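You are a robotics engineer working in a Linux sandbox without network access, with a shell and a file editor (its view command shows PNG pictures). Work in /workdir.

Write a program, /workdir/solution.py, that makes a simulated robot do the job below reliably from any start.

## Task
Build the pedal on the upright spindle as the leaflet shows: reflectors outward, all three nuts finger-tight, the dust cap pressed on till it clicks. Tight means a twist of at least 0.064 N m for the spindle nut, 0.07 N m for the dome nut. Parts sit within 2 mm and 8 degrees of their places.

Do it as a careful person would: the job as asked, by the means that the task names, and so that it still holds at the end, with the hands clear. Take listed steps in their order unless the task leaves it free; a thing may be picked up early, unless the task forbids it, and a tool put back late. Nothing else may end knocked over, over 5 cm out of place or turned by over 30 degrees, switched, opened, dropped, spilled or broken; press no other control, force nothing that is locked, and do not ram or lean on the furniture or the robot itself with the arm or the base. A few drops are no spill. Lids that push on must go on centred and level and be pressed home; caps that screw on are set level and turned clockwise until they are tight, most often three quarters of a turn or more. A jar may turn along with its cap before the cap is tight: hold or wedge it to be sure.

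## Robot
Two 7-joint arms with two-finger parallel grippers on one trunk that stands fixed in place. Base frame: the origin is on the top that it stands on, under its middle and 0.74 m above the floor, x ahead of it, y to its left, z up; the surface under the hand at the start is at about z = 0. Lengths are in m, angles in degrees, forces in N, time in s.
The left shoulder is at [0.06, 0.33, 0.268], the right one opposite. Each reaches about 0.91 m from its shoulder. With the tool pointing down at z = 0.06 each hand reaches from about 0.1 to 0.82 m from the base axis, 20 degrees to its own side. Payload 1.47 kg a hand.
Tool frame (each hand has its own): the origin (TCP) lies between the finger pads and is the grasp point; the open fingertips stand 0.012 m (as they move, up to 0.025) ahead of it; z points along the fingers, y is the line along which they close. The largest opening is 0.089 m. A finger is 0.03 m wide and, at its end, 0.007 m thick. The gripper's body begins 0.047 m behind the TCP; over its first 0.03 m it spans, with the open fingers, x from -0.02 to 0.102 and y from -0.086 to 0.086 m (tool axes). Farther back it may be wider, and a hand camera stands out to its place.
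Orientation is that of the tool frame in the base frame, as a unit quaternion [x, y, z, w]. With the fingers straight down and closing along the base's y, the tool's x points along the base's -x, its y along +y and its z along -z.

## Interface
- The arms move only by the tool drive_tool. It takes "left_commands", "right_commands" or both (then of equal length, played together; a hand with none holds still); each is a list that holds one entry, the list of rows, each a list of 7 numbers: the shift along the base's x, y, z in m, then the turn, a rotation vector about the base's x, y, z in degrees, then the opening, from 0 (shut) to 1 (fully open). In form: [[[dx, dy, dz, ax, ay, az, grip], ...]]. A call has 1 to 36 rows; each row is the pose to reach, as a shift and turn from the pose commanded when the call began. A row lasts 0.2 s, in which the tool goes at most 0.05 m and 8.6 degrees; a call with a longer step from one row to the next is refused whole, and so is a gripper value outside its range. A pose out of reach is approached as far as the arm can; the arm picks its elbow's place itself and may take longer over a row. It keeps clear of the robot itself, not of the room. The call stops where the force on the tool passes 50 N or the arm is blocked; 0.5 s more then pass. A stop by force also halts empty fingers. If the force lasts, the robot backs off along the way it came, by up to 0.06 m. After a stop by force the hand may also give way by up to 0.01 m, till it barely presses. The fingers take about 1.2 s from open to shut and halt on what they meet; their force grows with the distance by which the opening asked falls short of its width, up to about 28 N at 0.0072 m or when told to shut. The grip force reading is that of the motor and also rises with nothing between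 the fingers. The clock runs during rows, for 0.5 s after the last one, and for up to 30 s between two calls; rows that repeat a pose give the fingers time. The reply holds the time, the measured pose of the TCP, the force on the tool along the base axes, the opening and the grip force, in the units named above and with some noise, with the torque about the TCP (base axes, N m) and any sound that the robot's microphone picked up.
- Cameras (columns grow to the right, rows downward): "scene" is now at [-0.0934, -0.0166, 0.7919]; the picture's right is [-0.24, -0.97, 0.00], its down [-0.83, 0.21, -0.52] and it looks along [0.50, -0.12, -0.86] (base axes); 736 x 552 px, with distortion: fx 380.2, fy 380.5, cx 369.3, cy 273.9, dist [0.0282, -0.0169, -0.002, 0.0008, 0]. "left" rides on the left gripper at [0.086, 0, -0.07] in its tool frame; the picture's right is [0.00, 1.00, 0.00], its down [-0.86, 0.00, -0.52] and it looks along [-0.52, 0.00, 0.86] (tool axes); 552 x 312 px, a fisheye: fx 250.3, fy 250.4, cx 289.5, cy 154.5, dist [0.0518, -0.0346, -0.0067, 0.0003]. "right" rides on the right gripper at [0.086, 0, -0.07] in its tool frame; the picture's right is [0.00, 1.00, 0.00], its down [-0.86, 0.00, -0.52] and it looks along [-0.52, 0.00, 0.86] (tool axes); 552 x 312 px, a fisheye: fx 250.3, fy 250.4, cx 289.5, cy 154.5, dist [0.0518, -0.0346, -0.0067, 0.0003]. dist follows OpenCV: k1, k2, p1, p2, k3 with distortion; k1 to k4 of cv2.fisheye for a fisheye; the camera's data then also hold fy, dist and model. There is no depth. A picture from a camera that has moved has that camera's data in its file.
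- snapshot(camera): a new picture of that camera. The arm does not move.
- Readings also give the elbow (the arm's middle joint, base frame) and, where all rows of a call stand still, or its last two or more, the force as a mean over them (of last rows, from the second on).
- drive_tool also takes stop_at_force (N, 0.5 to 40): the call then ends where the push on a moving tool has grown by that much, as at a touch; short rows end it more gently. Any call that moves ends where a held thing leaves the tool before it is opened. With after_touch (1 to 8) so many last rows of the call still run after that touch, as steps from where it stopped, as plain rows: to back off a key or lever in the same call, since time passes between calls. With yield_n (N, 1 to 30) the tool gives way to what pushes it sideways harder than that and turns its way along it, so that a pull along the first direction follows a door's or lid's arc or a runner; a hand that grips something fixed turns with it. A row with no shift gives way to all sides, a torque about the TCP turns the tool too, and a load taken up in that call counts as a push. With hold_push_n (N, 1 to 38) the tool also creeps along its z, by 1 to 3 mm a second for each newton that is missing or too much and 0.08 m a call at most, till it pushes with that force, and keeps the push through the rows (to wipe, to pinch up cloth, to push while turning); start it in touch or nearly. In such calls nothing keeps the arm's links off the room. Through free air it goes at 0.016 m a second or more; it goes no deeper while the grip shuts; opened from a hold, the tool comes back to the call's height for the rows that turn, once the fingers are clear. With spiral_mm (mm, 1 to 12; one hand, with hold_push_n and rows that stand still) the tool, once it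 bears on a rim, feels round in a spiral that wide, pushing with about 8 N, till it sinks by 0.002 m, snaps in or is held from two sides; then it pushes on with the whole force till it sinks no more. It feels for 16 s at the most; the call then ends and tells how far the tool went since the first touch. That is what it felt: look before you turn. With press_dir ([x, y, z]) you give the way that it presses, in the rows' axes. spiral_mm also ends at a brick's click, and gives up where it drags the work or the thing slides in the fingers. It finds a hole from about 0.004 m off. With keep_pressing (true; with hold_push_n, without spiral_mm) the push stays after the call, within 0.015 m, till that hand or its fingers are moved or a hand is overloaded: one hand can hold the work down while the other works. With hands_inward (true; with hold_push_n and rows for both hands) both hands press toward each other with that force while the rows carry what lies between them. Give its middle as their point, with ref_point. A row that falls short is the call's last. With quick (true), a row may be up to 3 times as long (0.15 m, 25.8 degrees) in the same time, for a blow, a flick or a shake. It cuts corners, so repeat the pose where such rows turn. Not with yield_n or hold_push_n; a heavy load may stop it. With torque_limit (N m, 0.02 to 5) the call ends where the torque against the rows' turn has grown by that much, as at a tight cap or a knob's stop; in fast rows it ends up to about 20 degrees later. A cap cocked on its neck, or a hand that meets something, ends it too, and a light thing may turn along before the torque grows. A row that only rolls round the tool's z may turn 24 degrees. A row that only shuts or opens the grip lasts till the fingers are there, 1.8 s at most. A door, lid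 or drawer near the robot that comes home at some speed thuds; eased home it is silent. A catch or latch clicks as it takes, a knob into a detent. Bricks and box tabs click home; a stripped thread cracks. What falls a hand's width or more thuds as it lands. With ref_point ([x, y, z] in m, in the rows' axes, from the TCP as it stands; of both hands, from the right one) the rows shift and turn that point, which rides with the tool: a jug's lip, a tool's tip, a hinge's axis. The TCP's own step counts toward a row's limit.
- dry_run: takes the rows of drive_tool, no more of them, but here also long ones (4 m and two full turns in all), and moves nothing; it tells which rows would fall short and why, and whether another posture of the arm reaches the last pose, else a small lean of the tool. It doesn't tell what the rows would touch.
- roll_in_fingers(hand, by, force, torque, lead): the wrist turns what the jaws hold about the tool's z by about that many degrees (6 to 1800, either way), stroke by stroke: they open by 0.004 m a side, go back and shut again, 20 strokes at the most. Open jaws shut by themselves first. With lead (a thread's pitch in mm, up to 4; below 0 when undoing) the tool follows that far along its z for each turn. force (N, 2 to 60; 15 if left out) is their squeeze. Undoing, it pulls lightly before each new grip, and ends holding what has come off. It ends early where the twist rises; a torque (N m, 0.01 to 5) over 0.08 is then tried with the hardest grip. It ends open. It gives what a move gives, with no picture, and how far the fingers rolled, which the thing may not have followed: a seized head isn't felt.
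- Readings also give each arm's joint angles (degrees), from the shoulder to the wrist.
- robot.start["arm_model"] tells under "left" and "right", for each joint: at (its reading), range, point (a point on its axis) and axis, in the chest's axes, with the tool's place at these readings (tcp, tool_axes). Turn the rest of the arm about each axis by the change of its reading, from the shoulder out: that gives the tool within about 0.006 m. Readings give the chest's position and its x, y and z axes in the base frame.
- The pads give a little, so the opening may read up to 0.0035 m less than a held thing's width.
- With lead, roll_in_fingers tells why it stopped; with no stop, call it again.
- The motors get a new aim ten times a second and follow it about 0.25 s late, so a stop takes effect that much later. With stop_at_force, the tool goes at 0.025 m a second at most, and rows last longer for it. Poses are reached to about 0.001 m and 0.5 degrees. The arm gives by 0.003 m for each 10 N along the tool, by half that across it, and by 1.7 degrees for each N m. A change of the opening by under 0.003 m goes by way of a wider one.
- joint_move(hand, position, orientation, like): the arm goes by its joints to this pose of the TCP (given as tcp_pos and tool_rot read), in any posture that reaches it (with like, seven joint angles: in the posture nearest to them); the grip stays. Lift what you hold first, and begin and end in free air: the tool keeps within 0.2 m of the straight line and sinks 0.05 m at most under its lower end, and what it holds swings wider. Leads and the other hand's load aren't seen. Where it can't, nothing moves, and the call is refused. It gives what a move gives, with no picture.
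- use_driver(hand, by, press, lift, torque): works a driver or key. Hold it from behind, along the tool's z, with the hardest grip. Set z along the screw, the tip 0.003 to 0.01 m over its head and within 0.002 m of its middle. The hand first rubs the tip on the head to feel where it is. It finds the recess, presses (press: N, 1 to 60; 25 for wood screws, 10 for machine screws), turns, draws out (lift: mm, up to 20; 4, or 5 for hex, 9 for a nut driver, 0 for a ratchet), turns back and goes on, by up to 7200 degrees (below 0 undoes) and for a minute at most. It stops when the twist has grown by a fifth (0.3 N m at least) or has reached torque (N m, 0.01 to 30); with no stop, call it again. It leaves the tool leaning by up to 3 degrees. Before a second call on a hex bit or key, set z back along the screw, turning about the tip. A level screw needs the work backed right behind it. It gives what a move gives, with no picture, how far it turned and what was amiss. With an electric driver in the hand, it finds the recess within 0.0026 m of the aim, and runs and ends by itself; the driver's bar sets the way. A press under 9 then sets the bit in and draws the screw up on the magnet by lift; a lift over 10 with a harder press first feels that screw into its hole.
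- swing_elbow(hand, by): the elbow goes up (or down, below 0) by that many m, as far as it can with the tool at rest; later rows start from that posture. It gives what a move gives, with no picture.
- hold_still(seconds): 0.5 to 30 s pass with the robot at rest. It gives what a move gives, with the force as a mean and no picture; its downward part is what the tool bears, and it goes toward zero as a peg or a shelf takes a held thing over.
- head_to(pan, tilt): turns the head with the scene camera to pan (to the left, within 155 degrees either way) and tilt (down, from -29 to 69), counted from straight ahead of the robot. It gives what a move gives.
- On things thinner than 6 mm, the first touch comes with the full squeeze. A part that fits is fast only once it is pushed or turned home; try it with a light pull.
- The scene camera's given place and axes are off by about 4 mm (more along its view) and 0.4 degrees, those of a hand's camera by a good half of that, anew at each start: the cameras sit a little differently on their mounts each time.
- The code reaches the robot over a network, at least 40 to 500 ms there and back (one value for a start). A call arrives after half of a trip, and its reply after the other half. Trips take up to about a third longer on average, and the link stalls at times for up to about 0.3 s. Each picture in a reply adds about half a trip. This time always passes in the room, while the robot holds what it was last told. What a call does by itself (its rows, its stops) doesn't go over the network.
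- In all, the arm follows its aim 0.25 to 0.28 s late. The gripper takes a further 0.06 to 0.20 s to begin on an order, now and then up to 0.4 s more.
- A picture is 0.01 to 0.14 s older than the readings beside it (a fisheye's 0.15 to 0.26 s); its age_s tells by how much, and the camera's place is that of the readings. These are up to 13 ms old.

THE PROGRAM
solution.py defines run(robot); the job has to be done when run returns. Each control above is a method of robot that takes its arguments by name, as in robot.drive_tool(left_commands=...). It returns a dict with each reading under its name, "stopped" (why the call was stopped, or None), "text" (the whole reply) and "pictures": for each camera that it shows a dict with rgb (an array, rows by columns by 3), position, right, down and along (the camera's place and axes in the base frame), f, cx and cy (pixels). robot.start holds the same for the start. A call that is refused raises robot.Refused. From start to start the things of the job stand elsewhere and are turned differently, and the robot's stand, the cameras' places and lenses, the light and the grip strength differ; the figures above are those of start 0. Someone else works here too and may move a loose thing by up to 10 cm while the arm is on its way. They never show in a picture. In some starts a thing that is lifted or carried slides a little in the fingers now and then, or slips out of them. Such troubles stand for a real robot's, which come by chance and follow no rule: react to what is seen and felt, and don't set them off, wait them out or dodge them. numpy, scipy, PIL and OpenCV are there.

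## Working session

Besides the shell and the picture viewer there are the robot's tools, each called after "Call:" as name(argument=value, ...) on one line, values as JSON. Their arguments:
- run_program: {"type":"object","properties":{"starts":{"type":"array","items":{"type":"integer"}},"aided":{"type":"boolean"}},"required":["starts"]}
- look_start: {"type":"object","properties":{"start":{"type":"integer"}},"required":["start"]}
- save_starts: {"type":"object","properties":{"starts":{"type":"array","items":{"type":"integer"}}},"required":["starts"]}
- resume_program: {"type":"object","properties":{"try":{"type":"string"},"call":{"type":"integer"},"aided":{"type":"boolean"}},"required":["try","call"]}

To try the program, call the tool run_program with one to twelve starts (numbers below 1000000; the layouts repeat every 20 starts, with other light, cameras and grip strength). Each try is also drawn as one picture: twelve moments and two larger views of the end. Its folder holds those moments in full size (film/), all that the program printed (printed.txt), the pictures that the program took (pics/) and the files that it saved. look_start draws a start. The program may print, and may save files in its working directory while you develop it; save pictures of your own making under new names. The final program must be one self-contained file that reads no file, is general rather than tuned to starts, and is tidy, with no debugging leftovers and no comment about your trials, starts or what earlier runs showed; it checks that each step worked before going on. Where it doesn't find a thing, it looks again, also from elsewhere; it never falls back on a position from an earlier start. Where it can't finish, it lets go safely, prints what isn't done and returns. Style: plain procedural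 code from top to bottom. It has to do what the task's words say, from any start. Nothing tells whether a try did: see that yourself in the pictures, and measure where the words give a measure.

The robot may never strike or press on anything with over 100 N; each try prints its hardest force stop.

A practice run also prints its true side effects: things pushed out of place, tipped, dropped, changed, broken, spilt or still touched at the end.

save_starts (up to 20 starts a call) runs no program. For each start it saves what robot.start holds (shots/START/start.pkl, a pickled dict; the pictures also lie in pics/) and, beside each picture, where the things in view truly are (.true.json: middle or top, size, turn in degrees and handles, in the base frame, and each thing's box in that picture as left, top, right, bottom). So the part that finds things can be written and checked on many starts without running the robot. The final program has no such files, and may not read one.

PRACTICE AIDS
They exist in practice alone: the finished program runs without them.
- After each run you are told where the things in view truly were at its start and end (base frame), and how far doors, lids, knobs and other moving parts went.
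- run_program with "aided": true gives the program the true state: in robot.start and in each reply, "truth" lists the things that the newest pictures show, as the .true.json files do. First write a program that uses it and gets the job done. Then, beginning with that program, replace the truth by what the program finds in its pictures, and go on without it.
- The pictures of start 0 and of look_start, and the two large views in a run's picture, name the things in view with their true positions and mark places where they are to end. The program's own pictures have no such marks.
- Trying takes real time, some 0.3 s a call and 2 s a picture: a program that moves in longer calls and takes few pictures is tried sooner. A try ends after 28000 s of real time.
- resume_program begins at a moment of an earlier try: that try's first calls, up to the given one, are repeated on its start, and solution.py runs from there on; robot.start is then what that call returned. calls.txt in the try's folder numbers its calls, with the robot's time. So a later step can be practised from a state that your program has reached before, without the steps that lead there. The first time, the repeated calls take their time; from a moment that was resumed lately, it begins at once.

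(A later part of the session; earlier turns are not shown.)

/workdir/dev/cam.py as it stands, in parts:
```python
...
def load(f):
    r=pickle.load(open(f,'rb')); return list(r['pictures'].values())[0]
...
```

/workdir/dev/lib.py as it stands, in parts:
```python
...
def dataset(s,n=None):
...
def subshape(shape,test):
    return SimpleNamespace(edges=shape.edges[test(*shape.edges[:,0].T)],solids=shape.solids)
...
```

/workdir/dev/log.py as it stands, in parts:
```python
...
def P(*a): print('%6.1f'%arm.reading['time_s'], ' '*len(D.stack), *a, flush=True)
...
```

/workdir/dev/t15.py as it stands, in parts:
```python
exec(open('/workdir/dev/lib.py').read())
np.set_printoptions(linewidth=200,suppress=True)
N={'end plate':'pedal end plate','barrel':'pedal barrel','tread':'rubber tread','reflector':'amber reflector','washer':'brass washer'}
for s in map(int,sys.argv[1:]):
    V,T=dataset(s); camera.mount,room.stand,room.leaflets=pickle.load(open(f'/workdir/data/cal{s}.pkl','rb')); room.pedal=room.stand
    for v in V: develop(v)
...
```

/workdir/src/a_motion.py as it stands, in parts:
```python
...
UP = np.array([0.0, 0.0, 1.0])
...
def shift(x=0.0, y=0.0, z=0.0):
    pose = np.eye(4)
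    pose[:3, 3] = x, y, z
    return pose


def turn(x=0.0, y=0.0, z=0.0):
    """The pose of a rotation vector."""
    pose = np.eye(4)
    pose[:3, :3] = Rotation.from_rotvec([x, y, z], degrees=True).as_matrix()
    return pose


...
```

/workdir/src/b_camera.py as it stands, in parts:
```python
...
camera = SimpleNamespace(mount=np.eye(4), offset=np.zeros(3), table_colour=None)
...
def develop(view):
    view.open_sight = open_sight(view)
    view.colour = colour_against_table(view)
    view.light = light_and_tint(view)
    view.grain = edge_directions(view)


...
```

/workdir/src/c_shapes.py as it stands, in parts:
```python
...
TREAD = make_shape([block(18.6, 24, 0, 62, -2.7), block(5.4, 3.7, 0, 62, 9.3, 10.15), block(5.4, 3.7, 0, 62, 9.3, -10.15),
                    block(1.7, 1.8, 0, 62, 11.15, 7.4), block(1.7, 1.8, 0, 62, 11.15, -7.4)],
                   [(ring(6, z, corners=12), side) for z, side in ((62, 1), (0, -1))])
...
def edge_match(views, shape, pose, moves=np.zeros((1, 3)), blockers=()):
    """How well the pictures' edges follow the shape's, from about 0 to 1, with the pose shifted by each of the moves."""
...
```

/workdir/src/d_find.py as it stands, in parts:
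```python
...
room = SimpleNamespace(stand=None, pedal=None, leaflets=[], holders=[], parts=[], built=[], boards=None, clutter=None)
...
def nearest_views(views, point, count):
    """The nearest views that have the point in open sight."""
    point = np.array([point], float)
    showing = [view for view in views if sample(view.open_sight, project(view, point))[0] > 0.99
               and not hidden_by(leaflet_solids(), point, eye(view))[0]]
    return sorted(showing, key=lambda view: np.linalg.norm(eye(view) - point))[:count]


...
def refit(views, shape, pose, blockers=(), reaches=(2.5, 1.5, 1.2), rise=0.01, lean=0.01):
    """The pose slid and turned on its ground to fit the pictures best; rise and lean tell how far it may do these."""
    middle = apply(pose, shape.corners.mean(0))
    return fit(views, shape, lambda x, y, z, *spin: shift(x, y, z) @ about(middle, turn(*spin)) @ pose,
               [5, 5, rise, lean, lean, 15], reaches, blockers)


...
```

```bash
cd /workdir; cat src/g_build.py; cat /tmp/f1.txt /tmp/f2.txt
```

```text
# ---------------------------------------------------------------- the pedal

TUBE_TOP, ROD_TOP, TREAD_LENGTH, SLOT_MIDDLE = 119.5, 117.5, 62.0, 8.45
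SEAT_HEIGHTS = {"large bearing": 36.0, "barrel": 36.0, "small bearing": 115.5, "washer": 120.7, "spindle nut": 122.6,
                "tread": 46.5, "reflector": 46.5, "end plate": 108.5, "dome nut": 111.0, "dust cap": 116.0}
SEAT_RADII = {"tread": ROD_RADIUS, "dome nut": ROD_RADIUS, "reflector": ROD_RADIUS + SLOT_MIDDLE}
CARRY_HEIGHT = SPINDLE_TOP + 22
NUT_TORQUE = 0.12
# For pushing a part down: the fingers' opening, how far outward of the part's middle they press, and the force.
PUSHES = {"small bearing": (10.5, 0, 8), "washer": (10.5, 0, 5), "tread": (8, 0, 10), "reflector": (0, 3.5, 8),
          "end plate": (23, 0, 10), "dust cap": (0, 0, 20)}


def seat_of(name, side=0):
    """Where a part belongs in the pedal's frame, whose x runs along the flange."""
    return turn(z=180 * side) @ shift(SEAT_RADII.get(name, 0.0), 0, SEAT_HEIGHTS[name])


def upright(pose):
    return shift(*pose[:3, 3]) @ turn(z=bearing(pose[:3, 0]))


def see_pedal(views, parts):
    """Measures, by these of its parts, how the pedal has turned on the spindle and how it leans in its play."""
    large = [(part.kind.shape, part.seat) for part in parts if part.kind.name in ("barrel", "tread", "end plate")]
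    if not large:
        return
    shape, centred = joined(large), shift(*room.stand[:3, 3]) @ turn(z=bearing(room.pedal[:3, 0]))
    for turns in (np.arange(-6, 7, 2), np.arange(-90, 90, 3)):
        match, pose = best_match(views, shape, [centred @ turn(z=more) for more in turns], level_moves(1, 1))
        if match > 0.3:
            break
    room.pedal = fit(views, shape, lambda x, y, *lean: shift(x, y) @ about(centred[:3, 3] + 40 * UP, turn(*lean)) @ pose,
                     [0.3, 0.3, 0.5, 0.5, 5], (3, 2, 1.5, 1.2))


def tone_shown(views, sort, pose):
    """How strongly the sort's tone shows at the pose, in the view that shows it best."""
    middle = sort.shape.corners.mean(0)
    points = apply(pose, middle + np.multiply.outer(np.arange(0.5, 1, 0.1), sort.shape.edges[:, 0] - middle))
    return max(np.percentile(sample(view.colour, project(view, points)) @ sort.tone[0], 92) for view in views)


def see_seat(part, count=2):
    """Looks for a part at its seat or stuck above it; notes its pose, and how far it is raised and turned."""
    sort = part.kind
    views = views_of(apply(room.pedal @ part.seat, UP * height_of(sort)), count, 50)
    others = [other for other in room.built if other is not part]
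    see_pedal(views, others + [part])
    place = room.pedal @ part.seat
    blockers = solids_at(STAND_DETAIL, room.stand) + [planes for other in others
                                                      for planes in solids_at(other.kind.shape, room.pedal @ other.seat)]
    turns = np.arange(-30, 31, 10) if sort.rests[0].period in (60, 360) else [0]
    raises = np.outer(np.arange(-0.5, min(SPINDLE_TOP + 1 - part.seat[2, 3], 72), 0.5), UP)
    rough = best_match(views, sort.shape, [place @ turn(z=yaw) for yaw in turns], raises, blockers)[1]
    part.pose = refit(views, sort.shape, rough, blockers, rise=1)
    part.raised, part.turned = part.pose[2, 3] - place[2, 3], bearing((inverse(place) @ part.pose)[:3, 0])
    part.match = edge_match(views, sort.shape, part.pose, blockers=blockers)[0] / sort.usual_match
    return part.match > 0.5 and tone_shown(views, sort, part.pose) > 0.6


# ---------------------------------------------------------------- putting a part on

def foot_of_held():
    return (measured() @ arm.held.in_hand)[:3, 3]


def holding_at(point, yaw):
    """The hand's pose that has the held part upright with its foot at the point."""
    return shift(*point) @ turn(z=yaw) @ inverse(arm.held.in_hand)


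def carry_over(place, yaws):
    """Brings the held part over a place, turned there by the handiest of the yaws; returns its bearing."""
    outward = (place[:3, 3] - room.stand[:3, 3]) * [1, 1, 0]
    options = []
    for yaw in bearing(place[:3, 0]) + np.array(yaws):
        pose = holding_at([*place[:2, 3], CARRY_HEIGHT], yaw)
        options.append(SimpleNamespace(pose=pose, yaw=yaw, cost=pose[:3, 2] @ outward / 3))
    best = safest(obstacles(), options, lambda option: gap(), 1)
    if best is None:
        raise Trouble(f"the hand can't bring the {arm.held.kind.name} to its place")
    travel(best.pose)
    see_held(look())
    return best.yaw


def come_over(entry, yaw):
    go(holding_at(entry + 8 * UP, yaw), 10)
    see_held(look())
    go(holding_at(entry + 2 * UP, yaw), 4)


def find_way_in(entry, yaw, depth=3.0, force=2.0, twists=(0,), tries=40):
    """Sets the held part's foot lightly on spots ever farther round the entry, till it sinks in by that depth."""
    drift = np.zeros(3)
    for attempt in range(tries):
        spot = entry + heading(137.5 * attempt) * 0.22 * np.sqrt(attempt)
        above = holding_at(spot - drift + 1.6 * UP, yaw + twists[attempt % len(twists)])
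        drive([shift(z=above[2, 3] - arm.aim[2, 3]) @ arm.aim, above])
        if attempt % 8 == 7:
            see_held(look())
        feel_down(depth + 3 + 0.3 * force, force, 0.4)
        miss = foot_of_held() - spot
        if miss[2] < -depth:
            return
        drift += 0.3 * miss * [1, 1, 0] - 0.1 * drift
    raise Trouble(f"the {arm.held.kind.name} finds no way on")


def enter(entry, yaw, **options):
    come_over(entry, yaw)
    find_way_in(entry, yaw, **options)


def side_force():
    drive([arm.aim] * 3)
    return np.array(arm.reading["right_mean force"]) * [1, 1, 0]


def slide_down(end):
    """Lowers the held part till its foot is at end, and gives way to the side where it binds."""
    for attempt in range(10):
        left = foot_of_held()[2] - end
        if left < 1:
            return
        if feel_down(left - 4, 5, 3) if left > 7 else feel_down(left + 0.3, 5, 0.6):
            if foot_of_held()[2] < end + 2:
                return
            go(shift(*0.15 * side_force() + 0.3 * heading(137.5 * attempt) + UP) @ arm.aim)
    if foot_of_held()[2] > end + 8:
        raise Trouble(f"the {arm.held.kind.name} sticks on its way down")


def leave_on():
    """Lets go, and lifts the hand clear of the pedal."""
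    let_go()
    lowest = apply(arm.aim, hand_points(round(arm.opening)))[:, 2].min()
    rise(max(5.0, SPINDLE_TOP + 22 - lowest), 10)


def thread_on_spindle(sort, yaws, force):
    """Fetches a part and brings it onto the spindle's tip; returns its bearing."""
    fetch(sort)
    yaw = carry_over(room.stand @ turn(z=90), yaws)
    enter(apply(room.stand, UP * SPINDLE_TOP), yaw, force=force)
    go(holding_at([*room.stand[:2, 3], foot_of_held()[2]], yaw))
    return yaw


# ---------------------------------------------------------------- working on what is on

def lower_to(pose, opening):
    """Comes down on a pose with the fingers at that opening; tells whether they touched something."""
    set_opening(opening)
    start = shift(z=max(0.0, SPINDLE_TOP + 22 + tip_length(opening) - pose[2, 3])) @ pose
    travel(hover(obstacles(), start, opening))
    return feel_down(arm.aim[2, 3] - pose[2, 3], 4, 2)


def push_down(part, force=None):
    """Presses on a part with the fingertips on both sides of what it slides on; tells whether it is at its seat."""
    opening, outward, usual_force = PUSHES[part.kind.name]
    top = apply(room.pedal @ part.seat, [outward, 0, height_of(part.kind)])
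    yaws = bearing(room.pedal[:3, 0]) + np.array(ALONG if outward else ACROSS)
    lower_to(min((hand_pose(top + UP * tip_length(opening), yaw) for yaw in yaws), key=wrist_cost), opening)
    press(force or usual_force, 10)
    raised = measured()[2, 3] - tip_length(opening) - top[2]
    ease_off(SPINDLE_TOP + 30 - top[2])
    return raised < 1.6


def push_home(part):
    if not push_down(part):
        raise Trouble(f"the {part.kind.name} doesn't go down to its seat")


def take_hold(sort, pose):
    """Grips a part that is on the spindle or on a rod."""
    resting = SimpleNamespace(pose=upright(pose), rest=sort.rests[0])
    grip = min(grips_for(resting, resting.rest.holds), key=lambda grip: wrist_cost(grip.pose))
    if lower_to(grip.pose, grip.width + FINGER_ROOM):
        raise Trouble(f"a finger met something beside the {sort.name}")
    set_opening(0)


def turn_by(sort, pose, angle):
    take_hold(sort, pose)
    go(about(pose[:3, 3], turn(z=angle)) @ arm.aim)
    leave_on()


def shake_barrel(pose):
    """Leads the barrel round in its play, so that it and its bearings drop into each other, and leaves it centred."""
    take_hold(KINDS["barrel"], pose)
    centred = shift(*(room.stand[:3, 3] - apply(pose, UP * 68))[:2]) @ arm.aim
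    drive([shift(*heading(angle) * min(0.9, (900 - angle) / 300)) @ centred for angle in range(0, 901, 45)])
    leave_on()


# ---------------------------------------------------------------- the steps

def fit_large_bearing(part):
    """It slides the last of its way, which is too long for the fingers."""
    thread_on_spindle(part.kind, ALL_ROUND, 4)
    slide_down(68)
    leave_on()


def mend_large_bearing(part):
    """Nothing: the barrel takes it along to its seat."""


def fit_barrel(part):
    yaw = thread_on_spindle(part.kind, ACROSS, 3)
    slide_down(part.seat[2, 3])
    settle(holding_at([*room.stand[:2, 3], foot_of_held()[2] + 0.3], yaw), apply(arm.held.in_hand, UP * 30), 0.3)
    room.pedal = shift(*room.stand[:3, 3]) @ turn(z=yaw)
    leave_on()


def mend_barrel(part):
    shake_barrel(part.pose)


def fit_small_bearing(part):
    thread_on_spindle(part.kind, ALL_ROUND, 5)
    slide_down(TUBE_TOP - 1.2)
    leave_on()
    mend_small_bearing(part)


def mend_small_bearing(part):
    for _ in range(4):
        if push_down(part):
            return
        shake_barrel(room.pedal @ seat_of("barrel"))
    raise Trouble("the small bearing doesn't go into the barrel")


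def fit_washer(part):
    thread_on_spindle(part.kind, ALL_ROUND, 2)
    slide_down(124)
    leave_on()


def fit_spindle_nut(part):
    fetch(part.kind)
    entry = apply(room.stand, UP * SPINDLE_TOP)
    come_over(entry, carry_over(room.stand, ALL_ROUND))
    feel_down(5, 2.5, 0.4)
    for _ in range(8):
        miss = (entry - foot_of_held()) * [1, 1, 0]
        if np.linalg.norm(miss) < 0.7:
            break
        drive([shift(z=2) @ arm.aim, shift(*0.5 * miss + 2 * UP) @ arm.aim])
        feel_down(5, 2.5, 0.4)
    tighten_spindle_nut()


def mend_spindle_nut(part):
    take_hold(part.kind, shift(*room.stand[:2, 3] - part.pose[:2, 3]) @ part.pose)
    tighten_spindle_nut()


def tighten_spindle_nut():
    arm.held = None
    for _ in range(6):
        arm.reading = ask("roll_in_fingers", hand="right", by=1800, lead=1.25, force=15, torque=NUT_TORQUE)
        arm.aim, arm.opening = measured(), gap()
        if arm.reading["stopped"] or gap() < 18:
            break
    if "torque asked for" not in (arm.reading["stopped"] or "") or gap() < 18:
        raise Trouble("the spindle nut didn't come tight")
    rise(30, 10)


def fit_tread(part):
    place = room.pedal @ part.seat
    fetch(part.kind, place=shift(z=CARRY_HEIGHT - place[2, 3]) @ upright(place))
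    enter(apply(place, UP * (ROD_TOP - part.seat[2, 3])), carry_over(place, [0]), force=3)
    slide_down(part.seat[2, 3])
    leave_on()


def is_askew(part):
    return part.kind.shape is TREAD and abs(part.turned) > 4


def mend_tread(part):
    if is_askew(part):
        turn_by(part.kind, part.pose, -part.turned)
    if part.raised > 1:
        push_home(part)


def check_tread(tread):
    """Squares a built tread if it has turned on its rod."""
    for _ in range(3):
        if not see_seat(tread, 3) or not is_askew(tread):
            return
        turn_by(tread.kind, tread.pose, -tread.turned)
    see_seat(tread, 3)


def fit_reflector(part):
    tread = next(other for other in room.built if other.kind.shape is TREAD and other.seat[0, 3] * part.seat[0, 3] > 0)
    check_tread(tread)
    place = tread.pose @ shift(SLOT_MIDDLE)
    fetch(part.kind)
    enter(apply(place, UP * TREAD_LENGTH), carry_over(place, ACROSS))
    lowest = apply(measured(), hand_points(round(gap())))[:, 2].min()
    slide_down(foot_of_held()[2] - (lowest - ROD_TOP - 1.5))
    leave_on()


def fit_end_plate(part):
    for tread in [other for other in room.built if other.kind.shape is TREAD]:
        check_tread(tread)
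    fetch(part.kind)
    enter(apply(room.pedal, UP * TUBE_TOP), carry_over(room.pedal @ part.seat, ACROSS), depth=4.5, force=3,
          twists=(0, 0.8, -0.8))
    slide_down(part.seat[2, 3])
    leave_on()
    push_home(part)


def stroke_for(seat):
    """The hand's yaw in the middle of a stroke, and the nut's offset in the fingers that keeps them off the barrel."""
    place = room.pedal @ seat
    outward = bearing(place[:3, 0])
    return min([(outward, 8), (outward + 180, -8)], key=lambda way: abs(wrist_roll_at(hand_pose(place[:3, 3], way[0]))))


def on_dome_nut(foot, yaw, offset):
    """The hand's pose with the nut between its fingertips."""
    return hand_pose(foot + UP * (2.5 + tip_length(0)), yaw) @ shift(-offset)


def fit_dome_nut(part):
    place = room.pedal @ part.seat
    middle, offset = stroke_for(part.seat)
    start = middle + 60 - bearing(place[:3, 0]) - hand_yaw(inverse(fetch(part.kind, offset).in_hand))
    enter(apply(place, UP * (ROD_TOP - part.seat[2, 3])), carry_over(place, [start]), depth=1.3, force=2.5)
    tighten_dome_nut(foot_of_held(), middle, offset)


def mend_dome_nut(part):
    middle, offset = stroke_for(part.seat)
    if lower_to(on_dome_nut(part.pose[:3, 3], middle + 60, offset), 17):
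        raise Trouble("a finger met something beside the dome nut")
    set_opening(0)
    tighten_dome_nut(part.pose[:3, 3].copy(), middle, offset)


def tighten_dome_nut(foot, middle, offset):
    """Turns the gripped nut by a third of a turn a stroke, till it has withstood the torque twice running."""
    arm.held, stops = None, 0
    for stroke in range(32):
        if gap() < 9:
            raise Dropped("the dome nut fell off its rod")
        step = 4 if stops else 8
        sweep = [about(foot, turn(z=-angle)) @ arm.aim for angle in range(step, 121, step)]
        stop = drive(sweep, torque_limit=NUT_TORQUE, **({"hold_push_n": 2} if stroke < 3 else {}))
        stops = stops + 1 if "torque grew" in (stop or "") else 0
        turned = wrap(middle + 60 - hand_yaw(measured()))
        note_stroke(stroke, stop, foot)
        if stops > 1 and turned < 45:
            set_opening(16)
            return rise(40, 10)
        foot[2] = max(foot[2] - 0.8 * turned / 360, SEAT_HEIGHTS["dome nut"] - 0.5)
        back = between_yaws(middle + 60 - turned, middle + 60)
        poses = [arm.aim] + [on_dome_nut(foot, yaw, offset) for yaw in [*back, back[-1], back[-1]]]
        drive(poses, [16] * (len(poses) - 1) + [0])
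    raise Trouble("the dome nut didn't come tight")


def between_yaws(start, end):
    return np.linspace(start, end, int(abs(end - start) / 8) + 2)[1:]


def note_stroke(*values):
    pass


def fit_dust_cap(part):
    across = -hand_yaw(inverse(fetch(part.kind).in_hand))
    yaw = carry_over(room.pedal, [across, across + 180])
    come_over(apply(room.pedal, UP * SPINDLE_TOP), yaw)
    arm.heard = ""
    if feel_down(SPINDLE_TOP - TUBE_TOP, 3, 1.5) and foot_of_held()[2] > TUBE_TOP + 4:
        raise Trouble("the dust cap doesn't go over the spindle nut")
    find_way_in(apply(room.pedal, UP * TUBE_TOP), yaw, 1.2, 4)
    leave_on()
    mend_dust_cap(part)


def mend_dust_cap(part):
    for force in (None, 36):
        if push_down(part, force) and "snap" in arm.heard:
            return
    raise Trouble("the dust cap didn't click home")


STEPS = [("large bearing", 0, fit_large_bearing, mend_large_bearing), ("barrel", 0, fit_barrel, mend_barrel),
         ("small bearing", 0, fit_small_bearing, mend_small_bearing), ("washer", 0, fit_washer, push_home),
         ("spindle nut", 0, fit_spindle_nut, mend_spindle_nut),
         ("tread", 0, fit_tread, mend_tread), ("tread", 1, fit_tread, mend_tread),
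         ("reflector", 0, fit_reflector, push_home), ("reflector", 1, fit_reflector, push_home),
         ("end plate", 0, fit_end_plate, push_home),
         ("dome nut", 0, fit_dome_nut, mend_dome_nut), ("dome nut", 1, fit_dome_nut, mend_dome_nut),
         ("dust cap", 0, fit_dust_cap, mend_dust_cap)]


def carry_out(name, side, fit_it, mend):
    """Fits a part and checks it at its seat; mends or repeats what has gone wrong."""
    part = SimpleNamespace(kind=KINDS[name], seat=seat_of(name, side))
    action, mended = fit_it, 0
    for _ in range(8):
        try:
            action(part)
            worked = True
        except Missing:
            raise
        except Trouble as why:
            print(f"Trying again: {why}.")
            worked = False
            free_hand()
            if action is fit_it and is_on_table(part.kind):
                continue
        mended += worked and action is mend
        if not see_seat(part) and not see_seat(part, 4) and (not worked or is_on_table(part.kind)):
            action = fit_it
        elif worked and (mended > 1 or part.raised < 1.2 + 0.7 * mended and not is_askew(part)):
            room.built.append(part)
            return
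        else:
            action = mend
    raise Trouble(f"the {name} could not be fitted")


def square_pedal():
    """Turns the finished pedal back along the stand."""
    plate = next(part for part in room.built if part.kind.shape is END_PLATE)
    for _ in range(3):
        angle = wrap(bearing(room.stand[:3, 1]) - bearing(room.pedal[:3, 0]), 180)
        if abs(angle) < 3:
            return
        turn_by(plate.kind, room.pedal @ plate.seat, angle)
        see_seat(plate)


def park_left_hand():
    start = measured("left")
    poses = between(start, hand_pose([250, 450, 350], 30))
    arm.reading = ask("drive_tool", left_commands=[rows_for(start, poses, [FULL_OPENING] * len(poses))])


def run(robot):
    arm.robot, arm.reading, arm.held = robot, robot.start, None
    arm.aim, arm.opening = measured(), FULL_OPENING
    arm.base = np.array(robot.start["arm_model"]["right"]["point"][0]) * 1000
    try:
        park_left_hand()
        survey()
        clear_round_spindle()
        for step in STEPS:
            carry_out(*step)
        square_pedal()
        print("The pedal is built.")
    except Trouble as why:
        left = ", ".join(name for name, *_ in STEPS[len(room.built):]) or "squaring the pedal"
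        print(f"Not done: {left}, because {why}.")
        if room.stand is not None:
            free_hand()
    ease_off(max(5.0, SURVEY_HEIGHT - arm.aim[2, 3]))
0 13  end 1.1 bar 1.1 tre 1.0 tre 1.0 dus 1.1 ref 1.1 ref 0.9 sma 1.1 lar 0.9 was 1.0 spi 1.0 y-29 dom 1.0 dom 0.6 y17 39 0
1 13  end 1.0 bar 1.2 tre 1.0 y-90 tre 1.1 dus 1.0 ref 1.0 ref 1.0 sma 1.1 lar 1.1 was 1.0 spi 1.0 y-29 dom 1.1 y-6 dom 0.9 30 0
2 13  end 1.0 bar 1.0 tre 1.2 tre 1.0 y89 dus 1.0 ref 1.0 ref 0.9 sma 1.1 lar 1.1 was 1.0 spi 1.0 y-29 dom 0.9 dom 1.0 27 0
3 13  end 1.1 bar 0.8 tre 1.1 tre 1.1 dus 1.0 ref 1.1 ref 1.0 sma 1.1 lar 1.0 was 1.1 spi 1.0 y28 dom 0.9 dom 0.8 L 37 0
4 13  end 1.0 bar 1.0 tre 1.0 tre 1.0 dus 1.1 ref 0.9 ref 0.9 sma 1.2 lar 1.0 was 1.0 spi 1.0 y-29 dom 0.7 L dom 0.8 36 0
5 13  end 1.1 bar 1.1 tre 1.2 tre 1.0 y89 dus 1.0 ref 1.0 ref 1.0 sma 1.1 lar 1.0 was 1.0 spi 1.0 y29 dom 0.9 dom 0.6 27 0
6 13  end 1.1 bar 1.2 tre 1.2 L tre 1.1 y179 dus 1.1 ref 1.1 ref 1.0 sma 1.0 lar 1.0 was 1.0 spi 1.1 y29 dom 0.9 dom 0.9 L 37 0
7 13  end 1.1 bar 1.1 tre 1.1 tre 1.1 L dus 1.1 ref 1.1 ref 1.0 sma 1.0 lar 1.1 was 1.0 spi 1.1 y29 dom 1.0 dom 0.8 L 36 0
8 13  end 1.1 bar 1.1 tre 1.0 tre 1.0 L dus 1.0 ref 1.1 ref 1.1 sma 1.1 lar 0.9 was 1.0 spi 1.0 y28 dom 1.1 dom 1.0 39 0
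9 13  end 1.0 bar 1.1 tre 1.1 tre 1.0 dus 1.0 ref 1.0 ref 1.1 sma 0.9 lar 1.0 was 1.1 spi 1.0 y26 dom 1.3 dom 1.2 27 0
10 13  end 1.1 bar 1.1 tre 1.1 tre 1.0 y-89 dus 1.1 ref 1.0 ref 1.0 sma 0.7 d12 lar 1.0 was 1.1 spi 1.0 y29 dom 0.9 dom 0.8 31 0
11 13  end 1.0 bar 1.2 tre 1.3 L tre 1.1 dus 1.1 ref 1.0 ref 1.0 sma 1.1 lar 1.0 was 1.1 spi 1.0 y-29 dom 1.1 dom 0.7 L 51 0
12 13  end 1.1 bar 1.1 tre 1.2 tre 1.1 y90 dus 1.1 ref 1.0 ref 1.1 sma 1.1 lar 1.1 was 1.1 spi 1.0 y29 dom 0.9 dom 0.8 d3 L 36 0
13 13  end 1.1 bar 0.9 y-5 tre 1.1 tre 1.1 dus 1.1 ref 1.0 ref 1.0 sma 1.1 lar 1.0 was 1.0 spi 1.0 y29 dom 1.4 y-6 dom 0.8 24 0
14 13  end 1.1 bar 1.1 tre 1.1 tre 1.0 dus 1.0 ref 1.0 ref 1.0 sma 1.1 lar 0.9 was 0.9 spi 1.0 y-29 dom 1.0 y13 dom 1.0 y-5 26 0
15 13  end 1.0 bar 1.1 tre 1.1 tre 1.0 dus 1.1 ref 1.0 ref 0.9 sma 1.0 lar 1.0 was 0.9 spi 1.0 y29 dom 0.7 L dom 0.6 d280 L 36 0
16 13  end 1.0 bar 1.0 tre 1.0 tre 1.0 dus 1.1 ref 0.9 ref 0.9 sma 1.0 lar 0.9 was 0.9 spi 1.0 y29 dom 1.1 dom 0.6 y8 30 0
17 13  end 1.1 bar 1.1 tre 1.2 tre 1.1 dus 1.1 ref 1.1 ref 1.2 sma 1.0 lar 1.2 was 1.0 spi 1.0 y29 dom 1.1 dom 1.0 26 0
18 13  end 1.1 bar 1.1 tre 1.1 tre 1.0 dus 1.1 ref 1.1 ref 1.0 sma 1.1 lar 1.1 was 1.0 spi 1.0 y29 dom 1.0 dom 0.9 y-8 25 0
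19 13  end 1.0 bar 1.1 tre 1.0 tre 1.0 y91 dus 1.1 ref 1.1 ref 1.2 sma 1.0 lar 1.0 was 1.1 spi 1.0 y-29 dom 1.5 dom 0.8 27 0
```

```bash
cd /workdir; grep -n "def examine" -A22 bak/src_020/d_find.py; grep -n "^TREAD" -A4 bak/src_020/c_shapes.py; cat dev/lib.py; ls runs data; nproc
```

```text
260:def examine(views, sort, way, spot, angle, reach=5):
261-    """The part of that sort, resting that way, that fits best near the spot; a long one lies near the angle."""
262-    views = nearest_views(views, [*spot, (way.holder or 0) + way.height], 7)
263-    turns = np.arange(0, 90 if way.period == 360 else max(way.period, 1), 15)
264-    if way.footprint[0] > 50:
265-        turns = angle + np.array([-8, 0, 8])
266-    rough = [best_match(views, sort.shape, [shift(*spot, ground) @ turn(z=yaw) @ way.pose for yaw in turns],
267-                        level_moves(reach, reach / 4)) for ground in grounds_at(spot, way)]
268-    least = max(0.2 * sort.usual_match, 0.6 * max(match for match, _ in rough))
269-    poses = [refit(views, sort.shape, pose) for match, pose in rough if match > least] or [rough[0][1]]
270-    match, pose = best_match(views, sort.shape, poses, np.zeros((1, 3)))
271-    if way.period == 360 and match > least:
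272-        flips = [pose @ inverse(way.pose) @ turn(z=yaw) @ way.pose for yaw in (0, 90, 180, 270)]
273-        pose = refit(views, sort.shape, best_match(views, sort.shape, flips, level_moves(1.2, 0.6))[1], reaches=(1.5, 1.2))
274-    return SimpleNamespace(kind=sort, rest=way, pose=pose, match=edge_match(views, sort.shape, pose)[0] / sort.usual_match)
275-
276-
277-def proposals(views, sort, low, high, maps):
278-    """Where parts of that sort may be within an area, the likeliest first; maps keeps the area's colour maps."""
279-    spots = []
280-    for way in sort.rests:
281-        grounds = (0, STAND_TOP, BOARD_TOP, way.holder or 0)
282-        for level in {MAP_LEVELS[np.abs(MAP_LEVELS - ground - way.height).argmin()] for ground in grounds}:
105:TREAD = make_shape([block(18.6, 24, 0, 62, -2.7), block(5.4, 3.7, 0, 62, 9.3, 10.15), block(5.4, 3.7, 0, 62, 9.3, -10.15),
106-                    block(1.7, 1.8, 0, 62, 11.15, 7.4), block(1.7, 1.8, 0, 62, 11.15, -7.4)],
107-                   [(ring(6, z, corners=12), side) for z, side in ((62, 1), (0, -1))])
108-REFLECTOR = make_shape([block(3, 16, 0, 61)])
109-END_PLATE = make_shape([block(86, 29, 0, 2.5, chamfer=1.5)],
import glob,pickle,sys,os,time
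from PIL import Image
from scipy.optimize import least_squares
exec(''.join(open(f).read() for f in sorted(glob.glob('/workdir/src/*.py'))))
def save(name,im,sc=1):
    im=np.clip(im,0,255).astype('uint8')
    if sc!=1: im=cv2.resize(im,None,fx=sc,fy=sc,interpolation=cv2.INTER_CUBIC if sc>1 else cv2.INTER_AREA)
    Image.fromarray(im).save('/workdir/pics/'+name+'.png')
def tile(ims,cols):
    ims=[np.repeat(i[...,None],3,2) if i.ndim==2 else i for i in ims]
    h=max(i.shape[0] for i in ims);w=max(i.shape[1] for i in ims)
    ims=[np.pad(i,((0,h-i.shape[0]+2),(0,w-i.shape[1]+2),(0,0))) for i in ims]
    while len(ims)%cols: ims.append(ims[0]*0)
    return np.vstack([np.hstack(ims[i:i+cols]) for i in range(0,len(ims),cols)])
import json
def dataset(s,n=None):
    d=pickle.load(open(glob.glob(f'/workdir/runs/01[56]_start{s}/survey.pkl')[0],'rb'))
    camera.table_colour=None; camera.mount=np.eye(4); camera.offset=np.zeros(3)
    if 'arm' in globals(): arm.base=np.array([60.,-330,0])
    V=[make_view(*o) for o in d['pics'][:n]]
    learn_table_colour(V[:15])
    for v in V[15:]: develop(v)
    T={}
    for c in('scene','left','right'):
        for t in json.load(open(f'/workdir/shots/{s}/pics/000_{c}.true.json'))['things']: T[(t['name'],tuple(np.round(t['centre'],2)))]=t
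    for t in d['truth']: T[(t['name'],tuple(np.round(t['centre'],2)))]=t
    return V,list(T.values())
def overlay(v,things,centre,w=60,px=300,blockers=()):
    """upright crop round centre (w mm wide) with the shapes' edges"""
    c=eye(v); d=np.array(centre,float)-c; D=np.linalg.norm(d); d/=D
    r=np.cross(d,[0,0,1]); r/=np.linalg.norm(r); u=np.cross(r,d)
    s=np.linspace(-w/2,w/2,px)
    im=sample(v.rgb,project(v,np.array(centre)+s[None,:,None]*r-s[:,None,None]*u),cv2.INTER_CUBIC)
    im=np.ascontiguousarray(((im.clip(0,255)/255.)**0.7*255).astype('uint8'))
    for shape,pose in things:
        n,_,_,o=seen_edges(v,shape,pose,blockers)
        q=apply(pose,shape.edges[n,0])-c; q=q*(D/(q@d))[:,None]
        for a,b,oo in zip((q@r/w+.5)*(px-1),(.5-q@u/w)*(px-1),o): cv2.circle(im,(int(a*16),int(b*16)),13,(255,0,0) if oo else (0,255,0),-1,cv2.LINE_AA,4)
    return im.astype(float)
def rv(P): return Rotation.from_matrix(P[:3,:3]).as_rotvec(degrees=True)
def subshape(shape,test):
    return SimpleNamespace(edges=shape.edges[test(*shape.edges[:,0].T)],solids=shape.solids)
def dims(V,shape,P,test,c=(0,0,0),iso=False,usez=True,reaches=(2.5,2,1.5,1.2),blockers=()):
    sub=subshape(shape,test); out=[0]
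    ext=np.ptp(sub.edges[:,0],axis=0)
    def placed(a,b,z):
        if iso: b=a*ext[1]/ext[0]
        out[0]=(ext[0]+a,ext[1]+b,z*usez)
        return P@shift(*c)@shift(z=z*usez)@np.diag([1+a/ext[0],1+b/ext[1],1,1])@shift(*-np.array(c))
    fit(V,sub,placed,[9,9,9],reaches,blockers); return out[0]
def mkpart(d):
    k=KINDS[d['kind']]; return SimpleNamespace(**{**d,'kind':k,'rest':k.rests[d['rest']]})
def loadview(run,n):
    d=pickle.load(open(glob.glob(f'/workdir/runs/{run}/view{n:03d}.pkl')[0],'rb'))
    camera.mount,camera.table_colour,arm.level=d['mount'],d['table'],d['level']; camera.offset=d.get('offset',np.zeros(3))+UP*d['level']; arm.base=np.array([60.,-330,0])
    room.stand,room.pedal,room.leaflets=d['stand'],d['pedal'],d['leaflets']
    room.parts=[mkpart(p) for p in d['parts']]; room.built=[mkpart(p) for p in d['built']]; arm.held=mkpart(d['held']) if d['held'] else None
    v=make_view(d['pic'],d['tool'],d['gap']); v.d=d
    return v
np.set_printoptions(linewidth=220,suppress=True,precision=2)
data:
cal0.pkl
cal1.pkl
cal10.pkl
cal11.pkl
cal12.pkl
cal13.pkl
cal14.pkl
cal15.pkl
cal16.pkl
cal17.pkl
cal18.pkl
cal19.pkl
cal2.pkl
cal3.pkl
cal4.pkl
cal5.pkl
cal6.pkl
cal7.pkl
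cal8.pkl
cal9.pkl
cand0.pkl
cand1.pkl
cand10.pkl
cand11.pkl
cand12.pkl
cand13.pkl
cand14.pkl
cand15.pkl
cand16.pkl
cand17.pkl
cand2.pkl
cand3.pkl
cand4.pkl
cand5.pkl
cand6.pkl
cand7.pkl
cand8.pkl
cand9.pkl
maps0.pkl
maps1.pkl
maps10.pkl
maps11.pkl
maps12.pkl
maps13.pkl
maps14.pkl
maps15.pkl
maps16.pkl
maps17.pkl
maps18.pkl
maps19.pkl
maps2.pkl
maps3.pkl
maps4.pkl
maps5.pkl
maps6.pkl
maps7.pkl
maps8.pkl
maps9.pkl
room0.pkl
room1.pkl
room10.pkl
room11.pkl
room12.pkl
room13.pkl
room14.pkl
room15.pkl
room16.pkl
room17.pkl
room18.pkl
room19.pkl
room2.pkl
room3.pkl
room4.pkl
room5.pkl
room6.pkl
room7.pkl
room8.pkl
room9.pkl

runs:
002_start0
003_start0
004_start0
005_start0
006_start0
007_start0
008_start0
009_start0
010_start0
011_start0
012_start0
013_start0
014_start0
014_start9
015_start0
015_start1
015_start10
015_start11
015_start2
015_start3
015_start4
015_start5
015_start6
015_start7
015_start8
015_start9
016_start12
016_start13
016_start14
016_start15
016_start16
016_start17
016_start18
016_start19
017_start0
017_start4
018_start0
018_start1
018_start4
018_start9
019_start0
019_start1
020_start0
020_start1
020_start4
2
```

```bash
cd /workdir; export OMP_NUM_THREADS=1 OPENBLAS_NUM_THREADS=1; cat > dev/t30.py <<'EOF'
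exec(open('/workdir/dev/lib.py').read())
top=subshape(TREAD,lambda x,y,z:z>61.9)
slot=subshape(TREAD,lambda x,y,z:(z>61.9)&(x>5)&(abs(y)<9.5))
for s in map(int,sys.argv[1:]):
    V,T=dataset(s); camera.mount,room.stand,room.leaflets=pickle.load(open(f'/workdir/data/cal{s}.pkl','rb')); room.pedal=room.stand
    for v in V: develop(v)
    for t in T:
        if t['name']=='rubber tread' and abs(t['tilt'])<5:
            c=np.array(t['centre'])*1000; P=shift(c[0],c[1],round(c[2]-31))@turn(z=t['yaw'])
            vs=nearest_views(V,c+UP*14,7)
            Ps=[refit(vs,TREAD,P@turn(z=a)) for a in (0,90,180,270)]
            print(s,np.round(c),*[np.array([edge_match(vs,sh,p)[0] for p in Ps]) for sh in (TREAD,top,slot)])
EOF
python3 dev/t30.py 1 2 5 6 10 12 19 0
```

```text
1 [ 261. -206.   31.] [0.63 0.48 0.42 0.5 ] [0.52 0.41 0.41 0.41] [0.31 0.04 0.06 0.04]
1 [ 246. -150.   31.] [0.54 0.5  0.5  0.57] [0.59 0.45 0.43 0.4 ] [ 0.25 -0.04  0.1   0.05]
2 [ 128. -441.   31.] [0.5  0.53 0.52 0.47] [0.47 0.36 0.39 0.42] [0.19 0.15 0.21 0.03]
2 [ 365. -266.   31.] [0.65 0.46 0.43 0.46] [0.57 0.44 0.44 0.42] [ 0.33  0.01  0.07 -0.01]
5 [ 162. -409.   31.] [0.52 0.54 0.47 0.45] [0.49 0.38 0.4  0.4 ] [0.23 0.09 0.16 0.04]
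5 [ 308. -290.   41.] [0.65 0.41 0.54 0.51] [0.6  0.47 0.47 0.45] [ 0.35 -0.02  0.07  0.03]
6 [ 224. -315.   41.] [0.57 0.41 0.59 0.59] [0.63 0.49 0.44 0.45] [ 0.24 -0.02  0.13  0.08]
10 [386. -80.  31.] [0.58 0.47 0.46 0.42] [0.62 0.42 0.43 0.45] [ 0.34  0.01  0.08 -0.03]
10 [  73. -189.   31.] [0.51 0.5  0.54 0.54] [0.59 0.44 0.42 0.41] [ 0.2  -0.02  0.18  0.07]
12 [ 177. -261.   31.] [0.58 0.59 0.53 0.42] [0.54 0.4  0.41 0.4 ] [0.28 0.07 0.08 0.01]
12 [ 287. -448.   31.] [0.64 0.51 0.47 0.52] [0.57 0.46 0.46 0.45] [0.31 0.11 0.1  0.06]
19 [ 226. -225.   31.] [0.56 0.51 0.53 0.52] [0.67 0.46 0.44 0.45] [ 0.39 -0.04  0.09 -0.05]
19 [ 253. -321.   31.] [0.55 0.55 0.55 0.46] [0.61 0.42 0.4  0.42] [ 0.33 -0.02  0.09 -0.05]
0 [ 486. -225.   31.] [0.57 0.5  0.36 0.46] [0.51 0.35 0.36 0.36] [0.32 0.02 0.07 0.01]
0 [ 453. -128.   31.] [0.53 0.48 0.47 0.52] [0.63 0.47 0.44 0.43] [ 0.34 -0.02  0.08  0.  ]
```

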